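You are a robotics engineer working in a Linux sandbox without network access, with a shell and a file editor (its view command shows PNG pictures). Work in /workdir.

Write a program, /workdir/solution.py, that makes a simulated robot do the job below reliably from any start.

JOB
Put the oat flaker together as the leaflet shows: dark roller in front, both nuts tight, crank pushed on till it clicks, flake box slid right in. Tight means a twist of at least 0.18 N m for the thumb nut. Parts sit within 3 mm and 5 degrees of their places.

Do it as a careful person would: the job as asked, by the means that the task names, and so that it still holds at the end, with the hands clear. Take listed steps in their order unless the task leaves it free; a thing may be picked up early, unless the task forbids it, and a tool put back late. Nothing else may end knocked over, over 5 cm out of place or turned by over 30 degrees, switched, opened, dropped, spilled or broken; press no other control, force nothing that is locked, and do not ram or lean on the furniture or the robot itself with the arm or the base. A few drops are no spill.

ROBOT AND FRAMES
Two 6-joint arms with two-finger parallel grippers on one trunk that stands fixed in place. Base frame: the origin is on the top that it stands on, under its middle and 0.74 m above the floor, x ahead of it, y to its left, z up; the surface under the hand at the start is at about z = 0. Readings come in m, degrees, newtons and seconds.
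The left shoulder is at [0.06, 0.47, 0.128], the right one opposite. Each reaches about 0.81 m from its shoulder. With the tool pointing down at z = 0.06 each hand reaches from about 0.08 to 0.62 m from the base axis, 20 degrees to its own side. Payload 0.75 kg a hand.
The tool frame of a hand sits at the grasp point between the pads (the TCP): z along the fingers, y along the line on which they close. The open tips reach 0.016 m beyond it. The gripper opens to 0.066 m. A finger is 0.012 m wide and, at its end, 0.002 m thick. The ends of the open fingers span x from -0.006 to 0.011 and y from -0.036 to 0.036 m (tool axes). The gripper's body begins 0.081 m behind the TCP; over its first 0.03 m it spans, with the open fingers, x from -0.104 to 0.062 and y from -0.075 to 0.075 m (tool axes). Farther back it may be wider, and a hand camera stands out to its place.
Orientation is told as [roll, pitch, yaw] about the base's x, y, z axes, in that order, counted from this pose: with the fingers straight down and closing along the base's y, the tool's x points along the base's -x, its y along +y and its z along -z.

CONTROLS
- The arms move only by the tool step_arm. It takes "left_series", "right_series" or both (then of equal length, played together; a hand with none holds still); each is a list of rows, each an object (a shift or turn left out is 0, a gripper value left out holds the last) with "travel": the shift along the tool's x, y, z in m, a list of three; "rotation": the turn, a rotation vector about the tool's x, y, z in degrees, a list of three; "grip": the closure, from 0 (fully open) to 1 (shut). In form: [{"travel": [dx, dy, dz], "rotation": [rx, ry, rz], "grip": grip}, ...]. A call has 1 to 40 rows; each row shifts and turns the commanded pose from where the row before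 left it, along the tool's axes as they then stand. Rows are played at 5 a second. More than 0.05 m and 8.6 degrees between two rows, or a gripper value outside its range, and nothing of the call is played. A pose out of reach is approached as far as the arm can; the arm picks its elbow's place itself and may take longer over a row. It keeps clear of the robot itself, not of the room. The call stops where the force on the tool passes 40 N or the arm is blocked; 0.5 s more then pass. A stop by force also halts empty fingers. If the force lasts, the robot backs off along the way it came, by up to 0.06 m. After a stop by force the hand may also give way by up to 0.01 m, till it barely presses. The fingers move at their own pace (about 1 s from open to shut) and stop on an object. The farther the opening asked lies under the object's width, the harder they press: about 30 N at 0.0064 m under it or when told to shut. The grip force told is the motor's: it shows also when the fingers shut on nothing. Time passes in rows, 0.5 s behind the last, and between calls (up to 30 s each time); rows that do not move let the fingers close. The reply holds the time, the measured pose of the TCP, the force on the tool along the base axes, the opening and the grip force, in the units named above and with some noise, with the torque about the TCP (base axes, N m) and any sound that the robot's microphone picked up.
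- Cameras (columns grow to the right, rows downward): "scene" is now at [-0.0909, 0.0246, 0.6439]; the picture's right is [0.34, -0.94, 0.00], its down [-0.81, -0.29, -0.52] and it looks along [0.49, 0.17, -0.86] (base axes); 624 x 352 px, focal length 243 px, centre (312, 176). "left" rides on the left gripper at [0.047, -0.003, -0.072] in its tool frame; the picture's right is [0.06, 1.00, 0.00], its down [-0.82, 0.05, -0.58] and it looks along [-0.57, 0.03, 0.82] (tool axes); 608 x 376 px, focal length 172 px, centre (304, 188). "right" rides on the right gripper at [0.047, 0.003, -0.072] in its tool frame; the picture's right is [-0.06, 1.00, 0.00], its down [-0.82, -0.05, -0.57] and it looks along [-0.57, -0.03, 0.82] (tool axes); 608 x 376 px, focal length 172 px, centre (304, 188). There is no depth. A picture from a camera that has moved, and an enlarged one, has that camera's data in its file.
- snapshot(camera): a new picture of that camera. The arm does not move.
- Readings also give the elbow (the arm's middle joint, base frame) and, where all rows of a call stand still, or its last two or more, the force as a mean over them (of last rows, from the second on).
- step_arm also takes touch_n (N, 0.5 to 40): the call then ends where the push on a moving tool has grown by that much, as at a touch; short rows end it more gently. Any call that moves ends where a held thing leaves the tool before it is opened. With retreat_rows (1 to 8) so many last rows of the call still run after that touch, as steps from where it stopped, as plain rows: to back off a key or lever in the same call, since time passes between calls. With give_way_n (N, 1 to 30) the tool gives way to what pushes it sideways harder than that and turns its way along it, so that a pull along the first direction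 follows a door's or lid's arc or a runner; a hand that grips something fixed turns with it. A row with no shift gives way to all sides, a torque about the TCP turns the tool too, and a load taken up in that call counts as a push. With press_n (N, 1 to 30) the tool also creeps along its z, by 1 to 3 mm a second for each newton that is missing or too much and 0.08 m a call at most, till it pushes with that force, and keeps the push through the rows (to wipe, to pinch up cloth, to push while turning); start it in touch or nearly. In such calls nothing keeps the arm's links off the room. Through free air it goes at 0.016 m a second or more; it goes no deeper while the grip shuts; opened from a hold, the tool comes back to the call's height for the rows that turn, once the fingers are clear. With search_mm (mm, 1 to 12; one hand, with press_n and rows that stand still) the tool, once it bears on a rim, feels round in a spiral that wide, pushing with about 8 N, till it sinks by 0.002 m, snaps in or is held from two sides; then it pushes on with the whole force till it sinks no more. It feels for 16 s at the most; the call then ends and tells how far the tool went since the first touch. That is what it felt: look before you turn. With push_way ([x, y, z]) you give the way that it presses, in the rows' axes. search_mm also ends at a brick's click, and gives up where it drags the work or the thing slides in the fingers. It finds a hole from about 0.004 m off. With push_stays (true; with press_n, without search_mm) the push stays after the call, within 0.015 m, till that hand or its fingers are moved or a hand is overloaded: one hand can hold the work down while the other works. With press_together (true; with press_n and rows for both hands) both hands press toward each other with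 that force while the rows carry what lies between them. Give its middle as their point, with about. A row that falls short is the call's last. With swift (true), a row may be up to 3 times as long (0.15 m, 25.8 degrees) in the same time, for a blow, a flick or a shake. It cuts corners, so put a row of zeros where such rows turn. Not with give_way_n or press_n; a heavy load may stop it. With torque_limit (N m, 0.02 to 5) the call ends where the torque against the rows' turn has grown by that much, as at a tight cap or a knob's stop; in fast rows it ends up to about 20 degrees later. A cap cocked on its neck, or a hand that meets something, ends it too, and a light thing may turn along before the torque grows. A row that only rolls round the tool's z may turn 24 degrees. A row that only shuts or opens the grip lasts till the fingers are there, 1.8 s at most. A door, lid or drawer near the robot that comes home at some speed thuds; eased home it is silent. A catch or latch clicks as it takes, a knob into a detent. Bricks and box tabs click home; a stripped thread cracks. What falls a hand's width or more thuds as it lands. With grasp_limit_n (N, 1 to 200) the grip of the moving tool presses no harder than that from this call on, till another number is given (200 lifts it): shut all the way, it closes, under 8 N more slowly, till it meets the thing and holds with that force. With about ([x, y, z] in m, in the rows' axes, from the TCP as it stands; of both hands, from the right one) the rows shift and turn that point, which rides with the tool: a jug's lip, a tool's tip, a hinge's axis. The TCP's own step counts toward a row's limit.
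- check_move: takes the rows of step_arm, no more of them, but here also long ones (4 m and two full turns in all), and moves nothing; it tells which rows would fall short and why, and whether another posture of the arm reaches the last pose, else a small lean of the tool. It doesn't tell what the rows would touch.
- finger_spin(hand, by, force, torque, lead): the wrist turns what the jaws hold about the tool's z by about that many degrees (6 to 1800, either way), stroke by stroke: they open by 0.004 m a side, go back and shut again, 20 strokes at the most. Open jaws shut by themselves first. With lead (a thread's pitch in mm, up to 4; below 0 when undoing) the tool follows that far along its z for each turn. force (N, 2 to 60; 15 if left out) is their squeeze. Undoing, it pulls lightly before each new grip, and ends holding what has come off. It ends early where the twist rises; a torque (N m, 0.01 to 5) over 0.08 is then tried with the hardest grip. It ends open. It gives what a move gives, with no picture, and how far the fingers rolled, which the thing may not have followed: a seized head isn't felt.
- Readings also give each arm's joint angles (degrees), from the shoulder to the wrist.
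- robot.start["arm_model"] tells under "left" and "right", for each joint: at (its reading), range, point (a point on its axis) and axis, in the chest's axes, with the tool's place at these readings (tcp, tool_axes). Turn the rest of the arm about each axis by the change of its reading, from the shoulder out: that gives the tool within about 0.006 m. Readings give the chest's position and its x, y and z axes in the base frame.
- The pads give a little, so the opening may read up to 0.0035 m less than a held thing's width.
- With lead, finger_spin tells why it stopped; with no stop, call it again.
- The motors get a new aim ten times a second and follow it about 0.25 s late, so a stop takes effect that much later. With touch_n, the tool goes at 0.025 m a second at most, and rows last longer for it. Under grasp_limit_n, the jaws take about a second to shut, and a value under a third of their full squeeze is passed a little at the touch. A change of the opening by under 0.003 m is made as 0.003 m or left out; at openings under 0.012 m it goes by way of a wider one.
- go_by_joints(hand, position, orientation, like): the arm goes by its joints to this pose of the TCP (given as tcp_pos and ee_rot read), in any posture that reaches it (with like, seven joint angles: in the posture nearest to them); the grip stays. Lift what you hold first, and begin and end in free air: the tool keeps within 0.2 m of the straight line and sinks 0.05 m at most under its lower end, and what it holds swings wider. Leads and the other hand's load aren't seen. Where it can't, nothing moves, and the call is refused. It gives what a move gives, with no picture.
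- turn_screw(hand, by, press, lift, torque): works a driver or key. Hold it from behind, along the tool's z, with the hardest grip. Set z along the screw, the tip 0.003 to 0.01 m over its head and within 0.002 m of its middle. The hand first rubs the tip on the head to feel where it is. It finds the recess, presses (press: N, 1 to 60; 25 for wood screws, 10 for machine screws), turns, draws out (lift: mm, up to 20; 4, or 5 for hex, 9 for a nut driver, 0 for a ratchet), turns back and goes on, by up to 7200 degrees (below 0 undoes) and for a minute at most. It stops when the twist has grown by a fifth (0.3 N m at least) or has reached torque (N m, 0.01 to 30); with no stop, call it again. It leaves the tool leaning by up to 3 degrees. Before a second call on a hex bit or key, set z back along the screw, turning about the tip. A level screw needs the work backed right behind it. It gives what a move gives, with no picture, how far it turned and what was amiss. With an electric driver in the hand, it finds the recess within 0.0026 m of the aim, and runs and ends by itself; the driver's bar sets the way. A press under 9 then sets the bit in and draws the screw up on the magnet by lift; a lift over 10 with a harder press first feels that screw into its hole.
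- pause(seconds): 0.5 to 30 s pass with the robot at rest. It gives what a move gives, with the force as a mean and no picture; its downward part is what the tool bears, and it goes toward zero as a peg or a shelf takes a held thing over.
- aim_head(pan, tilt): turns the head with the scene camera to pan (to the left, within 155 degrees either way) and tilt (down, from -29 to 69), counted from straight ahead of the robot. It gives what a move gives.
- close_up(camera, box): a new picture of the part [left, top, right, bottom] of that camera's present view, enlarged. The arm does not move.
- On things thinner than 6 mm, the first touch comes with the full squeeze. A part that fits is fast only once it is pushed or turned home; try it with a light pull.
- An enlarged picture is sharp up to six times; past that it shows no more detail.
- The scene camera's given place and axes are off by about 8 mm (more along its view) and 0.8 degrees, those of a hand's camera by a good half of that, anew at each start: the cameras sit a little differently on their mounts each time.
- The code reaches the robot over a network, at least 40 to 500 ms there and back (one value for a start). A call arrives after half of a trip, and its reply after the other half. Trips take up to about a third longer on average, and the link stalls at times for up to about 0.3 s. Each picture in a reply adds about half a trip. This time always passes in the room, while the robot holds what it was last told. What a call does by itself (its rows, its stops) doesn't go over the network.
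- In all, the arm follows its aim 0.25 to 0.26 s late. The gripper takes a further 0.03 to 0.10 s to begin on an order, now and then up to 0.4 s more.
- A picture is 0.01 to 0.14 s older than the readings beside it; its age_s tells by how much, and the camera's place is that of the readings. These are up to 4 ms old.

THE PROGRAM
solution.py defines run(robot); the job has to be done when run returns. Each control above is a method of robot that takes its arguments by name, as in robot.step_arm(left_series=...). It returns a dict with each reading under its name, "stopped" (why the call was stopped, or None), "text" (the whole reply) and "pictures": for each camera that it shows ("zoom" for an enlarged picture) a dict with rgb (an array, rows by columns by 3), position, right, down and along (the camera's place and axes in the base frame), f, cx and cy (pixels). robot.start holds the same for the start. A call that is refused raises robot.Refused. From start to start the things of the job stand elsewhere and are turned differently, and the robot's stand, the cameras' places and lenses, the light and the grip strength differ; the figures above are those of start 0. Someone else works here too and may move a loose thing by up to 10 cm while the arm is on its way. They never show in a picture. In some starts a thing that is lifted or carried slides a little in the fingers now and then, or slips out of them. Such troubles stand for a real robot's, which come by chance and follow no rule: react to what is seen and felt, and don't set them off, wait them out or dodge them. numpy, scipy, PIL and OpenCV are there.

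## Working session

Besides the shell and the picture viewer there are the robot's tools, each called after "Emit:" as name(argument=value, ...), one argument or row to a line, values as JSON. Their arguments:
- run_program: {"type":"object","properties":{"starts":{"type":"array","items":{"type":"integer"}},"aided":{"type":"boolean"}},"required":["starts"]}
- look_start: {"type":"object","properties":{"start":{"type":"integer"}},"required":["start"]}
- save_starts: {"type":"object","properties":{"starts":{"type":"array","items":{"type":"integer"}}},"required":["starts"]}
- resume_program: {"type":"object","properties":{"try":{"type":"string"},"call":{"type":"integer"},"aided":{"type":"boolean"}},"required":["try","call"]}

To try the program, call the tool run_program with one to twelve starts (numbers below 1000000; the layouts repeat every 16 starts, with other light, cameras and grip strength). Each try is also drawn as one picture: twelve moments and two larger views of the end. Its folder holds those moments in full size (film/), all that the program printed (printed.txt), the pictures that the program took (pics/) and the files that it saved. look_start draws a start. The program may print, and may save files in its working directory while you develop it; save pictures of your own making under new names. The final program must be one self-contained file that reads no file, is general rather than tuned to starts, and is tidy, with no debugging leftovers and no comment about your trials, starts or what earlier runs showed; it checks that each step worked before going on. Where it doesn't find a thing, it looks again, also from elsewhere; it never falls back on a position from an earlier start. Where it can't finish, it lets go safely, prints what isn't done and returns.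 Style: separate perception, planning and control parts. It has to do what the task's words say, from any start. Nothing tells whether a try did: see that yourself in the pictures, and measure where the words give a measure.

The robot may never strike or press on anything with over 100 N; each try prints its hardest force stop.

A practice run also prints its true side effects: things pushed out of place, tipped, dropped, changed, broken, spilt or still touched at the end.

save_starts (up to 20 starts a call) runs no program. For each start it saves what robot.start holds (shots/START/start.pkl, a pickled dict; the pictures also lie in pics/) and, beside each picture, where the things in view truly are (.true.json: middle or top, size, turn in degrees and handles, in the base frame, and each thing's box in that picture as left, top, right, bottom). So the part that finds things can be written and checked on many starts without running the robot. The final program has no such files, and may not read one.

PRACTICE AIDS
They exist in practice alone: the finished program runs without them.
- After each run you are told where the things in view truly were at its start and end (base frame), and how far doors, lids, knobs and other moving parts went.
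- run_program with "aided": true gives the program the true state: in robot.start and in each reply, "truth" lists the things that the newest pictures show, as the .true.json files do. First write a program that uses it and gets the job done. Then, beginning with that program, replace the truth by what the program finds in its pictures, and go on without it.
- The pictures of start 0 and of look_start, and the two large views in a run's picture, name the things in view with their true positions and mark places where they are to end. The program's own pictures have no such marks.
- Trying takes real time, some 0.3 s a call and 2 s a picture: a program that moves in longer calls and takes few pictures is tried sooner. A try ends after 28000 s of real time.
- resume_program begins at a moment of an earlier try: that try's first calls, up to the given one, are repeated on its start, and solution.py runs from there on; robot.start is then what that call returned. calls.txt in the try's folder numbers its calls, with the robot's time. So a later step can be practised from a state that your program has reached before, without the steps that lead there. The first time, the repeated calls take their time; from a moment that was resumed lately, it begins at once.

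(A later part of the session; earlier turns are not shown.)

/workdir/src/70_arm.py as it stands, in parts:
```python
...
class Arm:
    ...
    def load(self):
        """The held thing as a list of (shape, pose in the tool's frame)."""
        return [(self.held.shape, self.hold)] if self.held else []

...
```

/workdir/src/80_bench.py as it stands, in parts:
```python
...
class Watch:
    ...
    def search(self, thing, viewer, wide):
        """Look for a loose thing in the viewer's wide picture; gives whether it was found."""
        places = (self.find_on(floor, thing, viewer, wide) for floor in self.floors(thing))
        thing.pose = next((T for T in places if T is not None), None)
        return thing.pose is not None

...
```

```bash
cd /workdir; cat > tq2.py <<'EOF'
import sys,re
d=sys.argv[1]
L=open(d+'/log.txt').read().split('\n')
i=max(k for k,l in enumerate(L) if 'PLAN %s nut'%(sys.argv[2] if len(sys.argv)>2 else 'second') in l)
s=[];w=[]
for l in L[i:]:
    m=re.search(r'firm (\S+) w (\S+) part (\S+) peak (\S+)',l)
    if m: s.append(m[1]); w.append(m[2]); pk=m[4]; continue
    m=re.search(r'opened (\S+)',l)
    if m: print('      T',' '.join('%5s'%a for a in s),'| w',' '.join(w),'| pk',pk,'op',m[1]); s=[];w=[]; continue
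    print(l[:150])
    if re.search('CHECKPOINT s[67] ',l): break
EOF
python tq2.py runs/053_start70 | tail -75
```

```text
508 997    stroke 0.16 w 25.2 [ -0.2   0.7   4.0 | 0.20  0.50  0.34]
509 1001    stroke 0.14 w 24.5 [ -0.7  -0.8   3.6 | 0.02  0.39  0.23]
511 1002   sight body [  0.0   0.0   0.0 | 0.00  0.00  0.00] 0.00 0 BAD
511 1002   sight hopper [ -0.1   0.0  -0.1 |-0.01 -0.02  0.13] 0.93 260 
512 1002   nut [ -0.6   0.4  -0.2 |-0.32 -0.67  0.05] 0.96 160 h 1.24
513 1006    stroke 0.15 w 25.2 [ -0.3   0.3   5.1 | 0.24  0.36  0.20]
513 1006   regain [  0.3  -0.3  -5.1 |-0.20 -0.19  0.12]
515 1010    move left dq [-0.03 -0.17  1.06  0.12 -1.15 13.23] err [ 0.02  0.45 -0.84 -0.11  0.59  0.09] F [ 7.7 -5.7  1.3]
517 1014    stroke 0.19 w 24.5 [ -0.8  -1.4  -1.4 | 0.02  0.59  0.23]
518 1019    stroke 0.13 w 25.0 [ -0.8  -1.4  -1.4 | 0.02  0.59  0.32]
519 1023    stroke 0.24 w 25.3 [ -0.6  -1.0  -1.4 | 0.23  0.80  0.88]
521 1024   sight body [  0.0   0.0   0.0 | 0.00  0.00  0.00] 0.00 0 BAD
521 1024   sight hopper [ -0.2   0.0   0.2 | 0.02  0.06  0.16] 0.93 244 
522 1024   nut [ -0.6   0.4  -0.3 |-0.25 -0.54  0.06] 0.98 160 h 0.96
523 1028    stroke 0.10 w 24.7 [ -0.8  -1.0  -0.4 | 0.16  0.66  0.73]
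524 1031    stroke 0.20 w 25.3 [ -0.5  -1.0  -0.2 | 0.16  0.65  0.63]
525 1035    stroke 0.14 w 24.7 [ -0.8  -1.5  -0.4 |-0.01  0.54  0.52]
526 1038    stroke 0.19 w 25.2 [ -0.6  -0.5   1.3 | 0.03  0.62  0.56]
528 1040   sight body [  0.0   0.0   0.0 | 0.00  0.00  0.00] 0.00 0 BAD
528 1040   sight hopper [ -0.0   0.4   0.3 | 0.01  0.03  0.13] 0.95 251 
529 1040   nut [ -0.7   0.2  -0.3 |-0.15 -0.65 -0.00] 0.96 160 h 0.66
530 1044    stroke 0.10 w 24.8 [ -0.8  -1.0   0.8 |-0.00  0.34  0.33]
531 1047    stroke 0.09 w 24.8 [ -0.7  -0.9   1.2 | 0.08  0.29  0.22]
532 1050    stroke 0.20 w 25.3 [ -1.3  -1.4   2.8 |-0.01  0.35  0.51]
533 1054    stroke 0.12 w 24.5 [ -0.8  -0.7   2.3 | 0.03  0.43  0.57]
535 1056   sight body [  0.0   0.0   0.0 | 0.00  0.00  0.00] 0.00 0 BAD
535 1056   sight hopper [  0.1   0.1  -0.1 |-0.03 -0.02  0.10] 0.93 254 
536 1056   nut [ -0.7   0.4  -0.2 |-0.31 -0.71  0.08] 0.97 160 h 0.48
537 1060    stroke -0.08 w 25.3 [ -1.3  -0.9   2.2 |-0.14 -0.23 -0.27]
      T -0.03  0.05  0.08  0.12  0.22  0.23  0.20  0.20 | w 25.2 25.2 24.8 24.8 24.8 24.8 25.0 25.0 | pk 0.14 op -0.04
547 1074    stroke -0.15 w 24.8 [ -1.2  -0.9   2.1 |-0.15 -0.15 -0.29]
      T -0.05  0.03  0.03  0.10  0.17  0.20  0.22  0.22 | w 24.3 24.1 24.0 23.8 23.8 24.0 24.1 24.1 | pk 0.08 op 0.01
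557 1088    stroke -0.07 w 25.3 [ -1.1  -0.0   2.2 |-0.06 -0.15 -0.41]
      T -0.02  0.07  0.09  0.12  0.18  0.22  0.27  0.23 | w 25.2 24.8 24.8 24.7 24.8 24.8 25.0 25.2 | pk 0.11 op 0.03
567 1102    stroke -0.13 w 25.2 [ -0.9   0.5   3.3 | 0.04 -0.15 -0.33]
      T -0.12 -0.01  0.06  0.13  0.13  0.12  0.20  0.22 | w 24.8 24.1 24.0 23.8 23.8 23.8 24.0 24.0 | pk 0.08 op 0.05
577 1117    stroke -0.05 w 25.2 [ -0.9  -0.1   3.3 |-0.25 -0.34 -0.43]
      T  0.02  0.03  0.09  0.14  0.19  0.16  0.23  0.22 | w 25.2 25.0 24.8 24.8 24.8 25.0 25.2 25.2 | pk 0.11 op 0.03
587 1131    stroke 0.00 w 24.0 [ -1.0  -1.3   4.9 |-0.55 -0.34 -0.43]
      T  0.03  0.07  0.10  0.12  0.15  0.19  0.23  0.24 | w 24.0 23.8 23.8 23.8 23.8 23.8 24.0 24.0 | pk 0.07 op 0.01
597 1146    stroke -0.09 w 25.2 [ -0.9  -0.7   3.8 |-0.65 -0.35 -0.52]
      T  0.07  0.06  0.11  0.12  0.18  0.21  0.18  0.21 | w 25.2 25.0 24.8 24.8 24.8 25.0 25.0 25.2 | pk 0.09 op 0.01
607 1160    stroke -0.04 w 24.0 [ -1.0  -2.1   4.4 |-0.95 -0.25  0.04]
      T  0.09  0.05  0.09  0.20  0.25  0.28  0.34  0.36 | w 24.0 24.0 23.8 23.8 23.8 23.8 24.0 24.0 | pk 0.18 op -0.00
617 1175    stroke 0.03 w 25.2 [ -1.2  -0.6   3.9 |-0.56 -0.06  0.04]
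      T  0.11  0.01  0.12  0.12  0.15  0.22  0.31  0.36 | w 25.2 24.8 24.5 24.1 24.0 24.0 24.0 24.0 | pk 0.16 op 0.00
626 1186   regain [  1.8   2.3  -5.1 | 0.71 -0.27  0.04]
628 1190    move left dq [-0.06  0.19  0.04 -0.75 -0.03 12.49] err [ 0.07 -0.06  0.12 -0.02 -0.21  0.01] F [ 7.8 -5.7  1.7]
630 1194    stroke -0.02 w 25.5 [ -1.0  -0.5   1.0 |-0.16 -0.05 -0.16]
      T  0.10  0.08  0.05  0.07  0.13  0.21  0.34  0.36 | w 25.3 25.2 24.8 24.5 24.3 24.3 24.3 24.3 | pk 0.18 op -0.02
640 1209    stroke -0.13 w 25.3 [ -1.0  -0.5   1.7 |-0.26 -0.16 -0.42]
      T  0.11  0.13 -0.00  0.06  0.18  0.19  0.23  0.35 | w 25.3 25.2 24.8 24.7 24.5 24.3 24.1 24.3 | pk 0.15 op 0.01
650 1224    stroke -0.11 w 25.3 [ -0.9  -0.2   2.1 |-0.16 -0.06 -0.37]
      T  0.16  0.16  0.04  0.15  0.15  0.13  0.19  0.29 | w 25.2 25.2 24.8 24.7 24.5 24.3 24.3 24.1 | pk 0.16 op -0.00
660 1238    stroke 0.00 w 25.2 [ -1.1   0.4   2.5 |-0.06 -0.15 -0.32]
      T  0.12  0.16  0.09  0.14  0.13  0.14  0.16  0.30 | w 25.2 25.2 24.8 24.7 24.5 24.5 24.1 24.1 | pk 0.14 op -0.00
670 1252    stroke -0.05 w 25.2 [ -0.9   0.7   1.8 | 0.04 -0.05 -0.07]
      T  0.16  0.11  0.15  0.13  0.18  0.14  0.16  0.28 | w 25.2 25.2 24.8 24.8 24.7 24.5 24.3 24.3 | pk 0.15 op -0.02
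680 1266    stroke -0.07 w 25.2 [ -1.1   0.1   2.7 |-0.25 -0.25 -0.47]
      T  0.15  0.20  0.09  0.17  0.17  0.15  0.15  0.26 | w 25.2 25.2 24.8 24.8 24.7 24.7 24.5 24.3 | pk 0.18 op -0.01
690 1280    stroke -0.02 w 25.0 [ -0.9   0.7   2.3 |-0.06 -0.05 -0.17]
      T  0.20  0.17  0.21  0.20  0.17  0.16  0.09  0.22 | w 25.0 25.0 24.8 24.8 24.7 24.7 24.5 24.3 | pk 0.19 op 0.04
700 1294    stroke -0.01 w 25.2 [ -1.1  -0.2   1.2 |-0.16  0.03 -0.30]
      T  0.19  0.17  0.16  0.17  0.21  0.17  0.21  0.19 | w 25.2 25.2 25.0 24.8 24.8 24.7 24.7 24.5 | pk 0.19 op -0.01
710 1308    stroke 0.03 w 25.0 [ -0.9  -0.0   2.3 |-0.16  0.03 -0.31]
      T  0.22  0.21  0.17  0.23  0.21  0.20  0.16  0.16 | w 25.0 25.0 24.8 24.8 24.8 24.8 24.7 24.7 | pk 0.21 op -0.01
720 1322    stroke -0.01 w 25.0 [ -1.2   0.2   1.1 | 0.05 -0.24 -0.37]
      T  0.21  0.21  0.23  0.20  0.26  0.20  0.22  0.16 | w 24.8 25.0 24.8 24.8 24.8 24.8 24.8 24.7 | pk 0.20 op 0.01
730 1337    stroke -0.05 w 24.8 [ -1.0  -0.2   1.9 |-0.16 -0.15 -0.32]
      T  0.25  0.23  0.24  0.22  0.27  0.25  0.21  0.21 | w 24.8 24.8 24.8 24.8 24.8 24.8 24.8 24.8 | pk 0.24 op -0.01
740 1348   sight body [  0.0   0.0   0.0 | 0.00  0.00  0.00] 0.00 0 BAD
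740 1348   sight hopper [ -0.1   0.1   0.5 | 0.11  0.14  0.25] 0.96 249 
741 1348   nut [ -0.6   0.3  -0.2 |-0.22 -0.51  0.06] 0.96 160 h 0.33
742 1350    move left dq [  0.1    0.92 -10.3   -0.17   8.43   4.14] err [-0.11 -0.44  0.86  0.23 -0.12 -0.1 ] F [-6.6  4.6 -3.6]
742 1350 CHECKPOINT s7 call 742
```

```bash
cd /workdir; cat src/70_arm.py; sed -n 1,128p src/50_kinematics.py
```

```text
# ======================================================================================
# Control: one arm with its gripper and camera
# ======================================================================================

PLAY = np.array([0.12, 1.1, 0.3, 0.2, 0.2, 0.22]) * DEG
RUN_UP = np.array([0.5, -1.0, -1.2, -1.3, 1.2, 1.2]) * DEG
STIFFNESS = np.array([105, 250, 250, 40, 100, 19])
EASING = (0.75, 0.5, 0.3, 0.15, 0.05)


class Arm:
    """Moves by joint angles. Friction lets each joint trail its aim by up to PLAY, so the aim leads by that much."""

    def __init__(self, robot, side):
        self.robot, self.side = robot, side
        self.linkage = Linkage(robot.start, side)
        self.gauge = Gauge(self.linkage)
        picture = robot.start["pictures"][side]
        self.nominal = inv(tool_pose(robot.start, side)) @ Picture(picture).camera
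        self.mount, _ = find_mount(picture, self.nominal, robot.start[side + "_width"] / MM)
        self.tint, self.calibrated = Picture(picture).tint, False
        self.held, self.hold, self.taken = None, None, None
        outward = np.sign(self.linkage.shoulder[1])
        self.parking = self.linkage.inverse(pointing_down([0.27, 0.42 * outward, 0.29], -70 * outward))
        self.q, self.clicked, self.asked, self.way_out = None, False, FULL_OPENING, Z
        self._read(robot.start)
        self.aim = self.q.copy()

    def _read(self, reply):
        side = self.side
        self._stands_at(tool_pose(reply, side), np.delete(reply[side + "_joint angles"], 2) * DEG)
        self.opening = reply[side + "_width"] / MM
        self.wrench = np.r_[reply[side + "_contact_force"], reply[side + "_wrist_torque"]]
        self.text = reply["text"]
        sounds = [line for line in self.text.split("\n") if line.startswith("heard")]
        self.clicked |= any("snap" in sound or "click" in sound for sound in sounds)

    def _stands_at(self, T, otherwise):
        q = self.linkage.inverse(T)
        q = q if together(q, otherwise) else otherwise
        if self.q is not None:
            self.gauge.forget(q - self.q)
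        self.q = q

    def tool(self):
        return self.gauge.tool(self.q)

    def load(self):
        """The held thing as a list of (shape, pose in the tool's frame)."""
        return [(self.held.shape, self.hold)] if self.held else []

    def posture(self, T):
        q = self.gauge.joints(T)
        if q is None or self.linkage.slack(q) < -4:
            raise Trouble(f"the {self.side} hand does not reach that far")
        return q

    def near(self, T):
        """The posture for a pose close to the present one."""
        q = self.posture(T)
        if not together(q, self.q):
            raise Trouble(f"the {self.side} wrist is at the end of its turn")
        return q

    def picture(self, box=None):
        """A picture from the hand's camera, or of a part of its view, with the camera's pose as the gauge has it."""
        if box is None:
            data = self.robot.snapshot(camera=self.side)["pictures"][self.side]
        else:
            data = self.robot.close_up(camera=self.side, box=box)["pictures"]["zoom"]
        picture = Picture(data, tint=None if box is None and self.held is None else self.tint)
        self._stands_at(picture.camera @ inv(self.nominal), self.q)
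        picture.camera, self.tint = self.tool() @ self.mount, picture.tint
        return picture

    def send(self, aims, openings=(), **options):
        """Take the aim through the postures and the fingers through the openings, one row each.

        Gives the reason for a stop, or None."""
        rows, last, width = [], self.linkage.forward(self.aim), self.opening
        for q, opening in itertools.zip_longest(aims, openings):
            T = self.linkage.forward(q)
            step, last = inv(last) @ T, T
            rows.append({"travel": step[:3, 3].round(7).tolist(), "rotation": (rotvec(step) / DEG).round(5).tolist()})
            if opening is not None:
                rows[-1]["grip"], self.asked = float(np.clip(1 - opening / FULL_OPENING, 0, 1)), opening
        for first in range(0, len(rows), 40):
            reply = self.robot.step_arm(**{self.side + "_series": rows[first:first + 40]}, **options)
            self._read(reply)
            stop = reply["stopped"] or ("out of reach" if "out of reach" in self.text else None)
            if stop:
                say("   STOP", stop)  # dev
                self.aim = self.q.copy()
                self._check_load(width, "left the tool" in stop)
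                return stop
        self.aim = np.array(aims[-1])
        self._check_load(width)
        return None

    def _check_load(self, width, told=False):
        if self.held and (told or self.opening < min(width - 4, 0.6 * width)):
            thing, self.held = self.held, None
            thing.lose(self.tool()[:3, 3])
            raise Mishap(f"the {thing.name} slipped out of the fingers")

    def follow(self, postures, step=0.035, opening=None, free=True, **options):
        """Go through the postures to the last. In free air, where the joints end tells how far the aim is ahead."""
        start = self.q
        path = between(self.linkage, [start] + list(postures), step, 7.5 * DEG * min(1, step / 0.02))
        lead, way, aims = self.aim - start, np.zeros(6), []
        for last, q in zip([start] + path, path):
            moves = np.abs(q - last) > 1e-4
            way = np.where(moves, np.sign(q - last), way)
            lead = np.where(moves, way * PLAY, lead)
            aims.append(q + lead)
        stop = self.send(between(self.linkage, [self.aim] + aims, 0.048, 8.3 * DEG) + aims[-1:], [opening], **options)
        if free and not stop:
            trust = np.clip(0.6 + norm(path[-1] - start) / (60 * DEG), 0, 1)
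            self.aim = self.aim + trust * np.abs(way) * (self.q + way * PLAY - self.aim)
        say("   move", self.side, "dq", np.round((path[-1] - start) / DEG, 2), "err", np.round((self.q - path[-1]) / DEG, 2), "F", self.wrench[:3], level=2)  # dev
        return stop

    def line(self, start, end):
        """Postures that take the tool straight from one pose to the other."""
        twist = gap(start, end)
        count = int(norm(twist[:3]) / 0.02) + 1
        return [self.near(nudge(start, twist * (i + 1) / count)) for i in range(count)]

    def straight(self, T, step=0.02, **options):
        return self.follow(self.line(self.tool(), T), step, **options)

    def glide(self, start, end, **options):
        """Go to the pose start and ease from there into end.

        Joints stick and then jump on short moves, so each is given a run-up that it is done with halfway."""
        first, last = self.near(start), self.near(end)
        way = np.where(np.abs(first - last) > 0.1 * DEG, np.sign(first - last), np.sign(RUN_UP))
        extra = way * np.maximum(np.abs(RUN_UP) - np.abs(first - last), 0)
        path = [self.near(nudge(end, gap(end, start) * part)) + extra * max(0, 2 * part - 1) for part in EASING]
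        return self.follow([first + extra] + path + [last], 0.012, **options)

    def withdraw(self, mm, way=None):
        """Draw back along the way, or else off a grasp, by up to mm: as far as the arm reaches."""
        for part in (1, 0.75, 0.5, 0.25):
            goal = backed(self.tool(), part * mm) if way is None else pose(way * part * mm * MM) @ self.tool()
            q = self.gauge.joints(goal)
            if together(q, self.q) and self.linkage.slack(q) > min(-2, self.linkage.slack(self.q)):
                self.straight(goal)
                break

    def error(self, T, point):
        """The twist about the point from the tool's pose to T."""
        local = pose(apply(inv(T), point))
        return gap(self.tool() @ local, T @ local)

    def grip(self, opening, **options):
        """Set the fingers to the opening; 0 shuts them on whatever is between them."""
        self.send([self.aim], [opening], **options)

    def rest_at(self, T):
        """Aim right at the pose that the tool has come to, lest the joints creep on after their lead."""
        self.send([self.near(T)])

    def press(self, way, force):
        """Creep along the way till the push reaches the force. A touch then tells the aim where the arm stands."""
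        series, along = self.side + "_series", self.tool()[:3, :3].T @ way
        self._read(self.robot.step_arm(**{series: [{}] * 20}, press_n=force, push_way=along.tolist(), give_way_n=2))
        say("   pressed", self.wrench)  # dev
        self._read(self.robot.step_arm(**{series: [{"travel": (2 * MM * along).tolist()}] * 6}, touch_n=1))
        say("   touched", self.wrench)  # dev
        self.aim = self.q.copy()

    def pushing(self, q, point, force):
        """The aim at which the arm, held up in the posture q, pushes on the point with the force."""
        rate = carry(self.gauge.tool(q)[:3, 3], point) @ self.linkage.jacobian(q)
        give = rate[:3].T @ force / STIFFNESS
        return q + give + np.clip(2 * give, -PLAY, PLAY)

    def rolled(self, q, degrees):
        """The posture with the last joint turned on about the tool's z."""
        return q + np.eye(6)[5] * self.linkage.sense * degrees * DEG

    def twist(self):
        """The torque with which the last joint turns the tool on about its z."""
        return -self.wrench[3:] @ self.tool()[:3, 2]

    def release(self, opening):
        self.held, self.way_out = None, Z
        self.grip(opening)

# ======================================================================================
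# Planning: the arm's kinematics
# ======================================================================================

DOWN = np.diag([-1.0, 1.0, -1.0])


def tool_pose(reading, side):
    axes = Rotation.from_euler("xyz", reading[side + "_ee_rot"], degrees=True).as_matrix() @ DOWN
    return pose(reading[side + "_tcp_pos"], axes)


def pointing_down(place, yaw):
    return pose(place, turn(Z * yaw * DEG) @ DOWN)


def together(*postures):
    """Whether the postures are all of one kind, so that no joint has to swing round between them."""
    return all(q is not None for q in postures) and np.ptp(postures, axis=0).max() < 100 * DEG


class Linkage:
    """Waist, shoulder, elbow and a three-axis wrist, as the robot's arm model describes them."""

    def __init__(self, start, side):
        model = start["arm_model"][side]
        points = np.array(model["point"])
        self.shoulder = points[1] + np.round(start["chest position"], 3)
        self.sense = np.sign(model["axis"][0][2])
        self.upper, self.fore = norm(points[3] - points[1]), norm(points[5] - points[3])
        self.hand = norm(np.array(model["tcp"]) - points[5])
        out = turn(Z * self.sense * model["at"][0] * DEG) @ X
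        self.crook = np.arctan2((points[3] - points[1]) @ out, points[3, 2] - points[1, 2]) - model["at"][1] * DEG
        self.limits = np.delete(model["range"], 2, axis=0) * DEG

    def frames(self, q):
        """The frames after each joint, then the tool's."""
        axes = (Z * self.sense, Y, Y, Z * self.sense, Y, Z * self.sense)
        upper = self.upper * np.array([np.sin(self.crook), 0, np.cos(self.crook)])
        links = (self.shoulder, 0 * Z, upper, self.fore * Z, 0 * Z, 0 * Z)
        frames, T = [], np.eye(4)
        for link, rotation in zip(links, turn(np.array(axes) * np.asarray(q)[:, None])):
            T = T @ pose(link, rotation)
            frames.append(T)
        return frames + [T @ pose(self.hand * Z)]

    def forward(self, q):
        return self.frames(q)[-1]

    def jacobian(self, q):
        frames = self.frames(q)
        axes = [T[:3, :3] @ axis for T, axis in zip(frames, (Z * self.sense, Y, Y, Z * self.sense, Y, Z * self.sense))]
        return np.array([np.r_[np.cross(a, frames[-1][:3, 3] - T[:3, 3]), a] for a, T in zip(axes, frames)]).T

    def inverse(self, T):
        """Joint angles with the elbow up, or None out of reach."""
        wrist = T[:3, 3] - self.hand * T[:3, 2] - self.shoulder
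        bend = (wrist @ wrist - self.upper ** 2 - self.fore ** 2) / (2 * self.upper * self.fore)
        if abs(bend) > 1:
            return None
        bend, waist = np.arccos(bend), np.arctan2(wrist[1], wrist[0])
        lean = np.arctan2(np.hypot(*wrist[:2]), wrist[2]) - np.arctan2(
            self.fore * np.sin(bend), self.upper + self.fore * np.cos(bend))
        rest = (turn(Z * waist) @ turn(Y * (lean + bend))).T @ T[:3, :3]
        roll, spin_ = np.arctan2(rest[1, 2], rest[0, 2]), np.arctan2(rest[2, 1], -rest[2, 0])
        return np.array([waist * self.sense, lean - self.crook, bend + self.crook, roll * self.sense,
                         np.arccos(np.clip(rest[2, 2], -1, 1)), spin_ * self.sense])

    def slack(self, q):
        """By how many degrees the posture keeps off the joints' ends, a straight elbow, a straight wrist, and a wrist
        that is drawn in over the waist."""
        ends = np.minimum(q - self.limits[:, 0], self.limits[:, 1] - q)
        out = self.upper * np.sin(q[1] + self.crook) + self.fore * np.sin(q[1] + q[2])
        return min(ends.min(), (q[2] - self.crook - 20 * DEG) / 3, q[4] - 20 * DEG, (out - 0.09) / 0.2) / DEG


class Gauge:
    """Where a hand truly is at given joint angles, as learnt from its camera by a Kalman filter.

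    The state holds offsets of the joints, of the tool and of the arm's foot, and a remainder that only holds near
    the present posture."""

    LOCAL = spread(1.0, 0.25)

    def __init__(self, linkage):
        self.linkage = linkage
        sizes = np.r_[np.full(6, 2 * DEG), spread(1, 0.4), np.array([10, 10, 4]) * MM, DEG, self.LOCAL]
        self.covariance = np.diag(sizes ** 2)
        self._set(np.zeros(len(sizes)))

    def _set(self, state):
        self.state = state
        self.offsets, tool, foot, self.local = np.split(state, [6, 12, 16])
        self.tool_offset, self.foot = nudge(np.eye(4), tool), pose(foot[:3], turn(Z * foot[3]))

    def tool(self, q):
        return nudge(self.foot @ self.linkage.forward(q + self.offsets) @ self.tool_offset, self.local)

    def joints(self, T):
        q = self.linkage.inverse(inv(self.foot) @ nudge(T, -self.local) @ inv(self.tool_offset))
        return None if q is None else q - self.offsets

    def _rate(self, q):
        T = self.tool(q)
        foot = carry(np.zeros(3), T[:3, 3])[:, [0, 1, 2, 5]]
        return np.c_[self.linkage.jacobian(q + self.offsets), turned(T), foot, np.eye(6)]

    def doubt(self, q, point):
        """The covariance of the hand's pose, as a twist about the point."""
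        rate = carry(self.tool(q)[:3, 3], point) @ self._rate(q)
        return rate @ self.covariance @ rate.T

    def learn(self, q, point, twist, covariance):
        """Take in that the hand was seen to be off by the twist about the point."""
        rate = carry(self.tool(q)[:3, 3], point) @ self._rate(q)
        noise = covariance + np.diag(spread(0.15, 0.04) ** 2)
        gain = self.covariance @ rate.T @ np.linalg.inv(rate @ self.covariance @ rate.T + noise)
        self.covariance = (np.eye(len(gain)) - gain @ rate) @ self.covariance
        self._set(self.state + gain @ twist)

    def forget(self, travel):
        """The remainder fades as the joints move by travel."""
        kept = 0.985 * np.exp(-norm(travel) / (60 * DEG))
        scale = np.r_[np.ones(16), np.full(6, kept)]
        self.covariance = self.covariance * np.outer(scale, scale)
        self.covariance[16:, 16:] += np.diag(self.LOCAL ** 2) * (1 - kept ** 2)
        self._set(self.state * scale)
```

```bash
cd /workdir; cat src/80_bench.py; grep -n -A8 "^NUT\b\|^NUT =" src/20_shapes.py; grep -n "CHECKPOINT" runs/053_start70/log.txt; python tq2.py runs/053_start65 first | tail -22
```

```text
# ======================================================================================
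# Control: keeping track of what is where
# ======================================================================================

class Watch:
    """The cameras, and what they have told of the things and of the arms. A viewer is an arm, or None for the head."""

    def __init__(self, robot):
        self.robot = robot
        self.arms = [Arm(robot, side) for side in HANDS]
        self.things = make_things()
        self.body = self.things["body"]
        self.head_fix, self.wide, self.trying = np.eye(4), None, None

    def obstacles(self, *without):
        held = [arm.held for arm in self.arms]
        feet = [apply(arm.gauge.foot, arm.linkage.shoulder) - arm.linkage.shoulder for arm in self.arms]
        things = [thing for thing in self.things.values() if thing not in without and thing not in held]
        return [(STAND, pose(np.mean(feet, axis=0)))] + [(t.shape, t.pose) for t in things if t.pose is not None]

    def screens(self, viewer, *without):
        """Everything that may hide something else from the viewer."""
        screens = [(shape, T, 5 * MM if shape is STAND else 0.5 * MM) for shape, T in self.obstacles(*without)]
        for arm in self.arms:
            screens.append((make_hand(round(arm.opening), arm is not viewer), arm.tool(), 1.5 * MM))
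            if arm.held and arm.held not in without:
                screens.append((arm.held.shape, arm.tool() @ arm.hold, 2 * MM))
        return screens

    def picture(self, viewer, box=None):
        if viewer is not None:
            return viewer.picture(box)
        if box is None:
            picture = self.wide = Picture(self.robot.snapshot(camera="scene")["pictures"]["scene"])
        else:
            picture = Picture(self.robot.close_up(camera="scene", box=box)["pictures"]["zoom"], tint=self.wide.tint)
        picture.camera = self.head_fix @ picture.camera
        return picture

    def closer(self, viewer, wide, point, radius):
        """An enlarged picture of a ball round the point in the viewer's wide picture."""
        size = np.array([wide.width, wide.height])
        half = size * np.clip(radius / wide.pixel_size(point) / wide.height, 1 / 12, 1 / 2)
        middle = np.clip(wide.project(point), half, size - half)
        return self.picture(viewer, [int(edge) for edge in np.r_[middle - half, middle + half]])

    # ---------------------------------------------------------------- finding things

    def find_body(self):
        """Find the body, and correct the head camera's pose by it."""
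        self.head_fix, self.body.pose = np.eye(4), None
        wide, screens = self.picture(None), self.screens(None)
        seed = broadest_patch(wide, "wood", 0.07, 0.12, screens)
        picture = self.closer(None, wide, seed, 0.19)
        doubt = spread(25, 4) * [1, 1, 0.5, 0.25, 0.25, 1]
        fit = fit_standing(picture, BODY, seed, pose(seed * [1, 1, 0]), doubt, screens)
        if fit.support < 0.75:
            raise Trouble("the body is not to be seen")
        picture = self.closer(None, wide, apply(fit.pose, BODY.middle), 0.13)
        fit = fit_shape([picture], BODY, fit.pose, spread(5, 1), screens, (3, 2, 1.5, 1, 1))
        self.head_fix = levelling(wide.camera, fit.pose)
        self.body.pose, self.body.seated = self.head_fix @ fit.pose, True
        say("body", where(self.body.pose), "%.2f" % fit.support)  # dev

    def find_leaflet(self, wide):
        leaflet, screens = self.things["leaflet"], self.screens(None)
        seed = broadest_patch(wide, "white", leaflet.mark[2], 0.25, screens)
        fit = fit_standing(wide, LEAFLET, seed, pose(seed - leaflet.mark), spread(20, 5) * FLAT, screens)
        say("leaflet", where(fit.pose), "%.2f" % fit.support)  # dev
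        if fit.support > 0.4:
            leaflet.pose = fit.pose

    def rests(self, thing, place):
        """The ways in which the thing may lie at the place; a roller lies higher on its rest than on the table."""
        board = self.things["roller rest"].pose
        if not thing.rolls:
            return thing.rests + (thing.falls if thing.clues else [])
        above = board is None or REST.distance(apply(inv(board), [place * [1, 1, 0]]))[0] < 0
        return thing.rests[:1] if above else thing.rests[1:]

    def floors(self, thing):
        """Where the thing may lie; a nut that has fallen is small enough to stay on the body's plate or on the lid."""
        if thing.shape is not NUT or not thing.clues:
            return [TABLE]
        built = [other for other in self.things.values() if other.seated and other.shape is not NUT]
        return [TABLE, Floor(self.body.pose @ shift(z=BLOCK_TOP + LID), (-90, 90), (-47, 47), built),
                Floor(self.body.pose @ shift(z=PLATE_TOP), (-125, 90), (-70, 70), [self.body])]

    def find_on(self, floor, thing, viewer, wide):
        """The pose of a thing that lies on the floor in the viewer's wide picture, or None."""
        screens, results = self.screens(viewer, thing, *floor.beneath), [(0, 0, None)]
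        for seed in seeds(wide, thing, floor, screens):
            picture = self.closer(viewer, wide, seed, 0.75 * thing.reach())
            for rest in self.rests(thing, seed):
                results.append(recognise(picture, thing, floor.lift @ rest, seed, screens))
                if results[-1][0] > CONVINCING + 0.3 and not thing.clues:
                    break
            if max(result[0] for result in results) > CONVINCING + 0.1:
                break
        score, _, T = max(results, key=lambda result: (result[0] > CONVINCING, result[1]))
        say("search", thing.name, "z %.0f" % (floor.lift[2, 3] / MM), " ".join("%.2f/%.0f" % r[:2] for r in results[1:]), None if T is None else where(T) + " up %.1f %.1f" % (T[2, 1], T[2, 2]))  # dev
        return T if score > CONVINCING else None

    def search(self, thing, viewer, wide):
        """Look for a loose thing in the viewer's wide picture; gives whether it was found."""
        places = (self.find_on(floor, thing, viewer, wide) for floor in self.floors(thing))
        thing.pose = next((T for T in places if T is not None), None)
        return thing.pose is not None

    def loose(self):
        """The things that should be lying on the table."""
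        held = [arm.held for arm in self.arms]
        return [thing for thing in self.things.values() if not (thing.seated or thing.fixture or thing in held)]

    def refresh(self):
        """Look with the head for whatever is no longer where it was."""
        wide, gone = self.picture(None), []
        for thing in self.loose():
            if thing.pose is not None and not still_there(wide, thing, self.screens(None, thing)):
                say("gone", thing.name)  # dev
                gone.append((thing, thing.pose))
                thing.pose = None
        for thing, before in gone:
            if not self.search(thing, None, wide):
                thing.pose = before

    # ---------------------------------------------------------------- measuring

    def sight(self, arm):
        """Take a picture with the hand's camera and set the arm's gauge by the body and the hopper on it."""
        picture, hopper = arm.picture(), self.things["hopper"]
        for anchor, play in [(self.body, spread(0.05, 0.02))] + [(hopper, spread(0.5, 0.2))] * hopper.seated:
            shape, T, screens = anchor.shape, anchor.pose, self.screens(arm, anchor)
            doubt = arm.gauge.doubt(arm.q, T[:3, 3])
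            fit = track(picture, shape, T, doubt, screens)
            if fit.support < 0.8 and fit.count > 100 and np.trace(doubt[3:, 3:]) > DEG ** 2:
                fit = catch(picture, shape, T, screens)
            good = fit.support > 0.75 and fit.count > 40
            say("  sight", anchor.name, fmt(carry(T[:3, 3], arm.tool()[:3, 3]) @ gap(fit.pose, T)), "%.2f %d" % (fit.support, fit.count), "" if good else "BAD", level=1)  # dev
            if good:
                arm.gauge.learn(arm.q, T[:3, 3], gap(fit.pose, T), fit.covariance() + np.diag(play ** 2))
                picture.camera = arm.tool() @ arm.mount
            keep(picture, [(shape, T)], screens, again=True)  # dev
        return picture

    def oversee(self, arm):
        """Set the arm's gauge by where the head camera sees the thing that it holds."""
        shape, T, screens = arm.held.shape, arm.tool() @ arm.hold, self.screens(None, arm.held)
        picture = self.closer(None, self.wide, apply(T, shape.middle), shape.radius)
        fit = track(picture, shape, T, arm.gauge.doubt(arm.q, T[:3, 3]), screens)
        say("  oversee", fmt(gap(T, fit.pose)), "%.2f %d" % (fit.support, fit.count))  # dev
        keep(picture, [(shape, fit.pose), (BODY, self.body.pose)], screens + [(shape, fit.pose, 0)])  # dev
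        if fit.support > 0.7 and fit.count > 100:
            arm.gauge.learn(arm.q, T[:3, 3], gap(T, fit.pose), fit.covariance())

    def fits(self, arm, picture, thing, guess, doubts):
        """Fits of a thing in the hand's picture, one for each covariance in doubts; a nut takes an enlarged picture."""
        screens = self.screens(arm, thing)
        fits = [track(picture, thing.shape, guess, doubt, screens) for doubt in doubts]
        if thing.shape is NUT:
            start = max(fits, key=lambda fit: fit.support).pose
            picture = self.closer(arm, picture, apply(start, NUT.middle), 1.4 * NUT.radius)
            fits = [track_nut(picture, guess, doubt, screens, start) for doubt in doubts]
        keep(picture, [(thing.shape, max(fits, key=lambda fit: fit.support).pose)], screens, again=True)  # dev
        return fits

    def spot(self, arm, thing):
        """Set a lying thing's pose by the hand's picture of it."""
        picture, screens, place = arm.picture(), self.screens(arm, thing), thing.pose[:3, 3]
        play = np.diag((thing.play() + spread([0, 0, 2], 0) * thing.rolls) ** 2)
        fit, = self.fits(arm, picture, thing, thing.pose, [arm.gauge.doubt(arm.q, place) + play / 4])
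        score = fit.support * colour_match(picture, thing.shape, fit.pose, screens)[0]
        say("  spot", thing.name, fmt(gap(thing.pose, fit.pose)), "%.2f %.2f %d" % (score, fit.support, fit.count), level=1)  # dev
        if fit.support < 0.75 and score < CONVINCING:
            thing.lose(place)
            raise Mishap(f"the {thing.name} is no longer where it was")
        before = arm.tool()
        arm.gauge.learn(arm.q, place, gap(fit.pose, thing.pose), fit.covariance() + play)
        thing.pose = arm.tool() @ inv(before) @ fit.pose

    def check_hold(self, arm, picture):
        """Set where the held thing sits in the fingers: close to where it was taken, unless it has plainly slid."""
        thing, tool = arm.held, arm.tool()
        taken = tool @ arm.taken
        rate = carry(tool[:3, 3], taken[:3, 3]) @ turned(tool)
        doubts = [rate @ np.diag((spread(size, size) * [1, 0.4, 1, 0.6, 1, 0.6]) ** 2) @ rate.T for size in (1, 3)]
        fit, slid = self.fits(arm, picture, thing, taken, doubts)
        say("  hold", thing.name, *["%s %.2f" % (fmt(np.linalg.solve(rate, gap(taken, f.pose))), f.support) for f in (fit, slid)], "%d w %.1f" % (fit.count, arm.opening), level=1)  # dev
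        if slid.support > fit.support + 0.08:
            fit = slid
        if fit.support < 0.4:
            raise Trouble(f"the {thing.name} is not where it was in the fingers")
        arm.hold = inv(tool) @ fit.pose
        if np.any(np.abs(np.linalg.solve(rate, gap(taken, fit.pose))) > spread(1.5, 2)):
            arm.taken = arm.hold

    def best_fit(self, arm, thing, places, doubt):
        """The best fit for a part on the body near one of the places, and how well its colours agree."""
        picture, screens = self.sight(arm), self.screens(arm, thing)
        fits = [self.fits(arm, picture, thing, T, [np.diag(doubt ** 2)])[0] for T in places]
        rated = [(fit, colour_match(picture, thing.shape, fit.pose, screens)[0]) for fit in fits]
        return max(rated, key=lambda pair: pair[0].support * pair[1])

    def examine(self, arm, thing, doubt, others=()):
        """The pose in which a part on the body is seen, near the one that it should have or one of the others."""
        fit, agreement = self.best_fit(arm, thing, [thing.pose, *others], doubt)
        say("examine", thing.name, fmt(gap(thing.pose, fit.pose)), "%.2f %d col %.2f" % (fit.support, fit.count, agreement))  # dev
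        if fit.support < 0.45 or agreement < 0.2:
            thing.lose(thing.pose[:3, 3])
            raise Trouble(f"the {thing.name} is not where it was put")
        return fit.pose

    def nut_height(self, arm, thing):
        """How many mm a nut on its stud is above its seat."""
        doubt = np.diag((spread(0.3, 0.7) * [1, 1, 10, 1, 1, 1]) ** 2)
        fit, = self.fits(arm, self.sight(arm), thing, thing.pose, [doubt])
        error = gap(thing.pose, fit.pose)
        say("  nut", fmt(error), "%.2f %d" % (fit.support, fit.count), "h %.2f" % ((inv(self.body.pose) @ fit.pose)[2, 3] / MM - NUT_SEAT))  # dev
        if fit.support < 0.4 or norm(error[:2]) > 3 * MM:
            thing.lose(thing.pose[:3, 3])
            raise Trouble(f"the {thing.name} is not on its stud")
        thing.pose = pose(error[2] * Z) @ thing.pose
        return (inv(self.body.pose) @ thing.pose)[2, 3] / MM - NUT_SEAT


# ======================================================================================
# Control: moving the arms and the things about
# ======================================================================================

BEARING = 12


class Bench(Watch):

    def router(self, arm, opening=0):
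        others = [hand_at(other.tool(), other.opening) for other in self.arms if other is not arm]
        return Router(arm.gauge, max(arm.opening, opening), arm.load(), self.obstacles() + others)

    def planner(self, thing, fitting):
        return Planner(self.arms, thing, fitting, self.body.pose, self.obstacles(thing))

    def choose(self, thing, options):
        return choose_fitting(options, self.arms, thing, self.body.pose, self.obstacles(thing))

    def travel(self, arm, goal, opening=None):
        """Take the arm through the air to the posture goal."""
        postures, tightness = self.router(arm, opening or 0).way(arm.q, goal)
        say("   way", len(postures), "tight %.2f" % tightness) if tightness > 0.2 else None  # dev
        if arm.follow(postures[1:], 0.035 - 0.025 * tightness, opening):
            raise Trouble(f"the {arm.side} arm was stopped on its way")

    def park(self, arm):
        if norm(arm.q - arm.parking) > 8 * DEG:
            self.travel(arm, arm.parking)

    def take_over(self, arm):
        """Make room for this arm, and let its gauge learn it from a few views of the body if it has not yet."""
        for other in self.arms:
            if other is not arm:
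                self.park(other)
        if not arm.calibrated:
            for view in ((0, 35, 200), (-60, 10, 150), (60, 10, 150)):
                if self.face(arm, apply(self.body.pose, [0, 0, 0.11]), *view):
                    self.sight(arm)
            arm.calibrated = True

    def face(self, arm, point, yaw, lean, distance):
        """Point the hand at the point, leaning more where it has to; gives whether it could."""
        away, router = arm.linkage.shoulder - point, self.router(arm, FULL_OPENING)
        for more in range(0, 50, 5):
            frame = pose(point) @ spin(Z, np.arctan2(away[1], away[0]) / DEG) @ spin(Y, lean + more)
            q = arm.gauge.joints(frame @ spin(Z, yaw) @ spin(X, 180) @ shift(z=-distance))
            if q is not None and arm.linkage.slack(q) > 3 and router.room(q) > 0.035:
                self.travel(arm, q, FULL_OPENING)
                return True
        return False

    def nearest_arm(self, point):
        return min(self.arms, key=lambda arm: norm(point - arm.linkage.shoulder))

    def look_round(self, point, distance):
        """Look for all that is missing with the hand that is nearest to the point."""
        arm = self.nearest_arm(point)
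        self.take_over(arm)
        if self.face(arm, point, 0, 0, distance):
            wide = self.sight(arm)
            for thing in self.loose():
                if thing.pose is None:
                    self.search(thing, arm, wide)

    def locate(self, thing):
        """Find a thing with the head, or else with the hands, first near where it was last and behind the body."""
        for arm in self.arms:
            self.park(arm)
        self.search(thing, None, self.picture(None))
        hidden = [apply(self.body.pose, [0.17, y, 0]) for y in (0.07, -0.07)]
        hidden += [apply(self.body.pose, [x, 0, 0.08]) for x in (0.09, -0.11) if thing.shape is NUT]
        grid = [np.array([x, y, 0]) for x in (0.14, 0.36, 0.55) for y in (0.14, -0.14, 0.38, -0.38)]
        for point in thing.clues + hidden + grid:
            if thing.pose is None:
                self.look_round(point, 230)
        if thing.pose is None:
            thing.lose(hidden[0])
            raise Mishap(f"the {thing.name} is nowhere to be seen")
        if thing.clues and thing.shape in (NUT, KEEPER):
            rough, thing.pose = thing.pose, None
            self.look_round(apply(rough, thing.shape.middle), 75)
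            thing.pose = rough if thing.pose is None else thing.pose

    def reclaim(self, thing, places):
        """Look for a part that was lost by the body at these places on it; gives whether it is there."""
        point = apply(places[0], thing.shape.middle)
        if thing.pose is not None or not thing.clues or norm((thing.clues[0] - point)[:2]) > 0.16:
            return False
        arm = self.nearest_arm(point)
        self.take_over(arm)
        if self.face(arm, point, 0, 10, 110):
            fit, agreement = self.best_fit(arm, thing, places, spread(4, 3))
            say("reclaim", thing.name, fmt(gap(places[0], fit.pose)), "%.2f %d col %.2f" % (fit.support, fit.count, agreement))  # dev
            if fit.support > 0.65 and agreement > 0.3:
                thing.pose = fit.pose
        return thing.pose is not None

    def pick(self, thing, plan, way_out):
        """Take the thing as planned and lift it; from the body, draw it off along way_out."""
        arm, grasp, aloft = plan.arm, plan.grasp, thing.aloft()
        thing.pose, higher = thing.pose @ plan.twin, 0 * Z

        def target():
            return pose(higher) @ thing.pose @ plan.tilt @ grasp.tool

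        look = functools.partial(self.sight, arm) if aloft else functools.partial(self.spot, arm, thing)
        self.trying = (thing, arm, target())
        self.travel(arm, arm.posture(backed(target(), 55)), grasp.wide)
        look()
        arm.glide(backed(target(), 55), backed(target(), 30))
        look()
        if aloft:
            thing.pose = self.examine(arm, thing, spread(2, 3))
        tolerance = spread([1.2, 1.2, 1.8], [2, 2, 1.2])
        for patience in (1, 1.3, 1.8, 2.5):
            arm.glide(backed(target(), 30), target())
            look()
            error = arm.error(target(), apply(target(), np.array([PAD_X, 0, 10]) * MM))
            say("  at grasp", fmt(error), level=1)  # dev
            if arm.wrench[2] > BEARING:
                higher += 2 * MM * Z
            elif np.all(np.abs(error) < tolerance * patience):
                break
        else:
            raise Trouble(f"the fingers do not get round the {thing.name}")
        planned = inv(grasp.tool)
        hold = inv(arm.tool()) @ target() @ planned
        arm.grip(0)
        say("  closed %.1f of %.1f" % (arm.opening, grasp.width))  # dev
        if not -5 < arm.opening - grasp.width < 3:
            arm.grip(grasp.wide)
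            raise Trouble(f"the fingers missed the {thing.name}")
        arm.held = thing
        arm.hold = arm.taken = nudge(planned, gap(planned, hold) * [1, 0, 1, 0, 1, 0])
        arm.withdraw(45, way_out if aloft else Z)
        self.check_hold(arm, arm.picture())

    def put_down(self, arm, spot, opening):
        """Set the held thing down at the pose spot."""
        thing = arm.held
        self.trying = (thing, arm, spot @ inv(arm.hold))
        self.travel(arm, arm.posture(pose(0.035 * Z) @ spot @ inv(arm.hold)))
        with contextlib.suppress(Trouble):
            self.check_hold(arm, self.sight(arm))
        arm.glide(*(pose(height * Z) @ spot @ inv(arm.hold) for height in (0.035, -0.003)), free=False)
        say("  put down", fmt(gap(spot, arm.tool() @ arm.hold)), arm.wrench)  # dev
        thing.pose = nudge(spot, gap(spot, arm.tool() @ arm.hold) * [1, 1, 0, 0, 0, 1])
        arm.release(opening)
        arm.withdraw(55)

    def fetch(self, thing, fitting):
        """Get the thing into the hand that is to put it in."""
        self.refresh()
        for _ in range(5):
            if thing.pose is None:
                self.locate(thing)
            plan = self.planner(thing, fitting).plan()
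            say("PLAN", thing.name, plan.arm.side, "%.1f" % plan.cost, "direct" if plan.spot is None else where(plan.spot), "lean %.0f tilt %.0f" % (np.arccos(-plan.grasp.tool[2, 2]) / DEG, norm(rotvec(plan.tilt)) / DEG))  # dev
            self.take_over(plan.arm)
            self.pick(thing, plan, self.body.pose[:3, :3] @ fitting.way)
            if plan.spot is None:
                return plan
            self.put_down(plan.arm, plan.spot, plan.grasp.wide)
            if plan.tips:
                thing.lose(apply(plan.spot, thing.shape.middle))
            else:
                self.spot(plan.arm, thing)
        raise Trouble(f"the {thing.name} cannot be brought into the right hand")
14:18   8 CHECKPOINT s0 call 18
50:45  52 CHECKPOINT s1 call 45
88:70  90 CHECKPOINT s2 call 70
129:97 133 CHECKPOINT s3 call 97
162:120 166 CHECKPOINT s4 call 120
245:183 263 CHECKPOINT s5 call 183
309:244 349 CHECKPOINT s20 call 244
393:326 552 CHECKPOINT s6 call 326
461:388 644 CHECKPOINT s21 call 388
812:742 1350 CHECKPOINT s7 call 742
847:766 1393 CHECKPOINT s45 call 766
870:781 1423 CHECKPOINT s8 call 781
945:827 1536 CHECKPOINT s9 call 827
333 554   sight hopper [  0.4  -0.2  -0.3 |-0.15 -0.07  0.07] 0.96 161 
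334 554   nut [  1.0   0.1  -0.4 |-0.17  0.48 -0.08] 0.87 209 h 0.85
335 559    stroke 0.05 w 24.8 [  0.0   1.5   0.8 | 0.03 -0.20  0.14]
336 563    stroke 0.03 w 24.9 [ -0.5   1.6   0.9 | 0.12 -0.22  0.53]
337 567    stroke 0.07 w 24.2 [ -0.8   1.8   0.8 | 0.20 -0.03  0.63]
338 571    stroke 0.10 w 24.2 [ -0.6   1.7  -0.1 | 0.22 -0.26  0.32]
340 572   sight body [  0.0   0.0   0.0 | 0.00  0.00  0.00] 0.00 0 BAD
340 572   sight hopper [  0.2   0.5  -0.2 |-0.15 -0.06  0.03] 0.95 154 
341 572   nut [  1.1   0.2  -0.8 |-0.24  0.55 -0.06] 0.88 209 h 0.09
342 576    stroke -0.04 w 24.8 [ -1.0  -2.1   1.3 |-0.31 -0.16 -0.43]
      T  0.02  0.01  0.02 -0.01  0.03  0.04  0.05  0.02  0.04  0.02  0.04  0.02  0.03 | w 24.8 24.8 24.8 24.8 24.8 24.8 24.8 24.6 24.6 24.6 24.6 24.6 24.6 | pk 0.00 op -0.03
357 597    stroke -0.04 w 24.8 [ -1.2  -2.1   1.3 |-0.43  0.03 -0.39]
      T  0.06  0.04  0.04  0.05  0.02  0.03  0.05  0.02  0.10  0.04  0.05  0.04  0.07 | w 24.8 24.8 24.8 24.8 24.8 24.8 24.8 24.8 24.8 24.8 24.8 24.8 24.8 | pk 0.05 op 0.05
372 617    stroke -0.01 w 23.9 [ -2.2  -2.6   1.4 |-0.33  0.08 -0.50]
      T  0.05  0.03  0.03  0.04  0.03  0.06  0.05  0.04  0.16  0.17  0.17  0.29  0.32 | w 23.9 23.9 23.9 23.9 23.9 23.9 23.9 23.9 23.9 23.9 23.9 23.9 24.0 | pk 0.27 op 0.00
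387 639    stroke -0.06 w 24.2 [ -1.0  -2.0   1.6 |-0.29 -0.01 -0.51]
      T  0.09  0.23  0.34  0.41 | w 24.0 23.9 24.0 24.0 | pk 0.36 op 0.03
393 645   sight body [  0.0   0.0   0.0 | 0.00  0.00  0.00] 0.00 0 BAD
393 645   sight hopper [  0.8  -0.1  -0.2 | 0.17 -0.02  0.06] 0.91 153 
394 645   nut [  0.9   0.0  -0.3 | 0.11  0.51 -0.03] 0.92 209 h -0.17
395 647    move left dq [-0.    0.1  -8.75  0.    8.65  0.05] err [ 0.26  0.25  0.04 -0.2   0.08  0.09] F [-2.8  3.9 -2.8]
395 647 CHECKPOINT s6 call 395
```

```bash
cd /workdir; grep -n -B1 -A6 "^NUT\|def make_nut" src/20_shapes.py | head -60; python - <<'EOF'
import json,glob
f=sorted(glob.glob('shots/*/**/*.true.json',recursive=True))[0]
d=json.load(open(f)); print(f); print([t for t in (d if isinstance(d,list) else d.get('things',d)) if 'nut' in str(t)][:1])
EOF
sed -n 385,400p runs/053_start70/log.txt | cut -c1-160
```

```text
178-
179:def make_nut():
180-    """Origin in the middle of the lower face."""
181-    chamfer = prism(circle((0, 0), 13), 2, (13.1, 14), "brass", circle((0, 0), 12.1))
182-    return Shape([rod(2, (0, 0), 13, (4.9, 13.1), "brass"), chamfer, rod(2, (0, 0), 6.8, (0, 4.9), "brass")],
183-                 [edge for radius, z, facing in ((4.1, 14, 1), (13, 13.1, 1), (12.1, 4.9, -1), (4, 0, -1))
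184-                  for edge in rim(2, (0, 0), radius, z, facing, "brass")])
185-
shots/0/pics/000_left.true.json
[{'name': 'thumb nut', 'centre': [0.375, -0.207, 0.007], 'size': [0.026, 0.025, 0.014], 'yaw': -119.0, 'tilt': 0, 'foot_top_z': [0.0, 0.014], 'box': [90, 81, 112, 98]}]
320 547    firm 0.30 w 24.0 part -0.13 peak 0.25
321 548    firm 0.31 w 24.0 part 0.01 peak 0.26
322 549    firm 0.39 w 24.0 part 0.16 peak 0.34
323 550    opened -0.03
324 550   sight body [  0.0   0.0   0.0 | 0.00  0.00  0.00] 0.00 0 BAD
324 550   sight hopper [ -0.7  -0.5   0.1 |-0.23 -0.07  0.23] 0.94 155 
325 550   nut [ -0.3  -0.4   0.3 | 0.11 -0.35  0.03] 0.87 212 h 0.32
326 552    move left dq [ -0.02   1.17 -10.56   0.02   9.39   0.12] err [-0.07  0.13  0.26  0.02 -0.11  0.02] F [-3.6  5.8 -3.9]
326 552 CHECKPOINT s6 call 326
327 552 PLAN second nut right 20.9 (80 -75 0 180°) lean 0 tilt 0
328 559    move left dq [-47.17 -53.18  50.7    0.44   0.23  67.53] err [-2.41 -0.44 -0.07  1.65 -0.11 -2.25] F [ 3.4 -0.7  2.3]
329 562    move right dq [ 33.78  34.54   5.42  -1.5  -40.57 106.79] err [-0.3   0.88  0.04  0.15  0.23 -0.62] F [1.4 0.5 1.7]
331 562   spot second nut [ -3.2  -0.9  -1.0 | 0.11  0.42  0.64] 0.73 0.95 209
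332 565    move right dq [ 0.19  1.24  2.58  0.42 -4.8  -0.41] err [ 0.21  0.36 -0.09 -0.21 -0.11  0.44] F [0.5 0.4 1. ]
334 565   spot second nut [ -0.3   0.1  -0.1 | 0.03  0.32  0.28] 0.67 0.94 212
335 568    move right dq [-0.33  3.12  1.95  0.48 -5.07 -0.89] err [ 0.18  0.13 -0.16 -0.09  0.13  0.14] F [-0.3  0.6  0.9]
```

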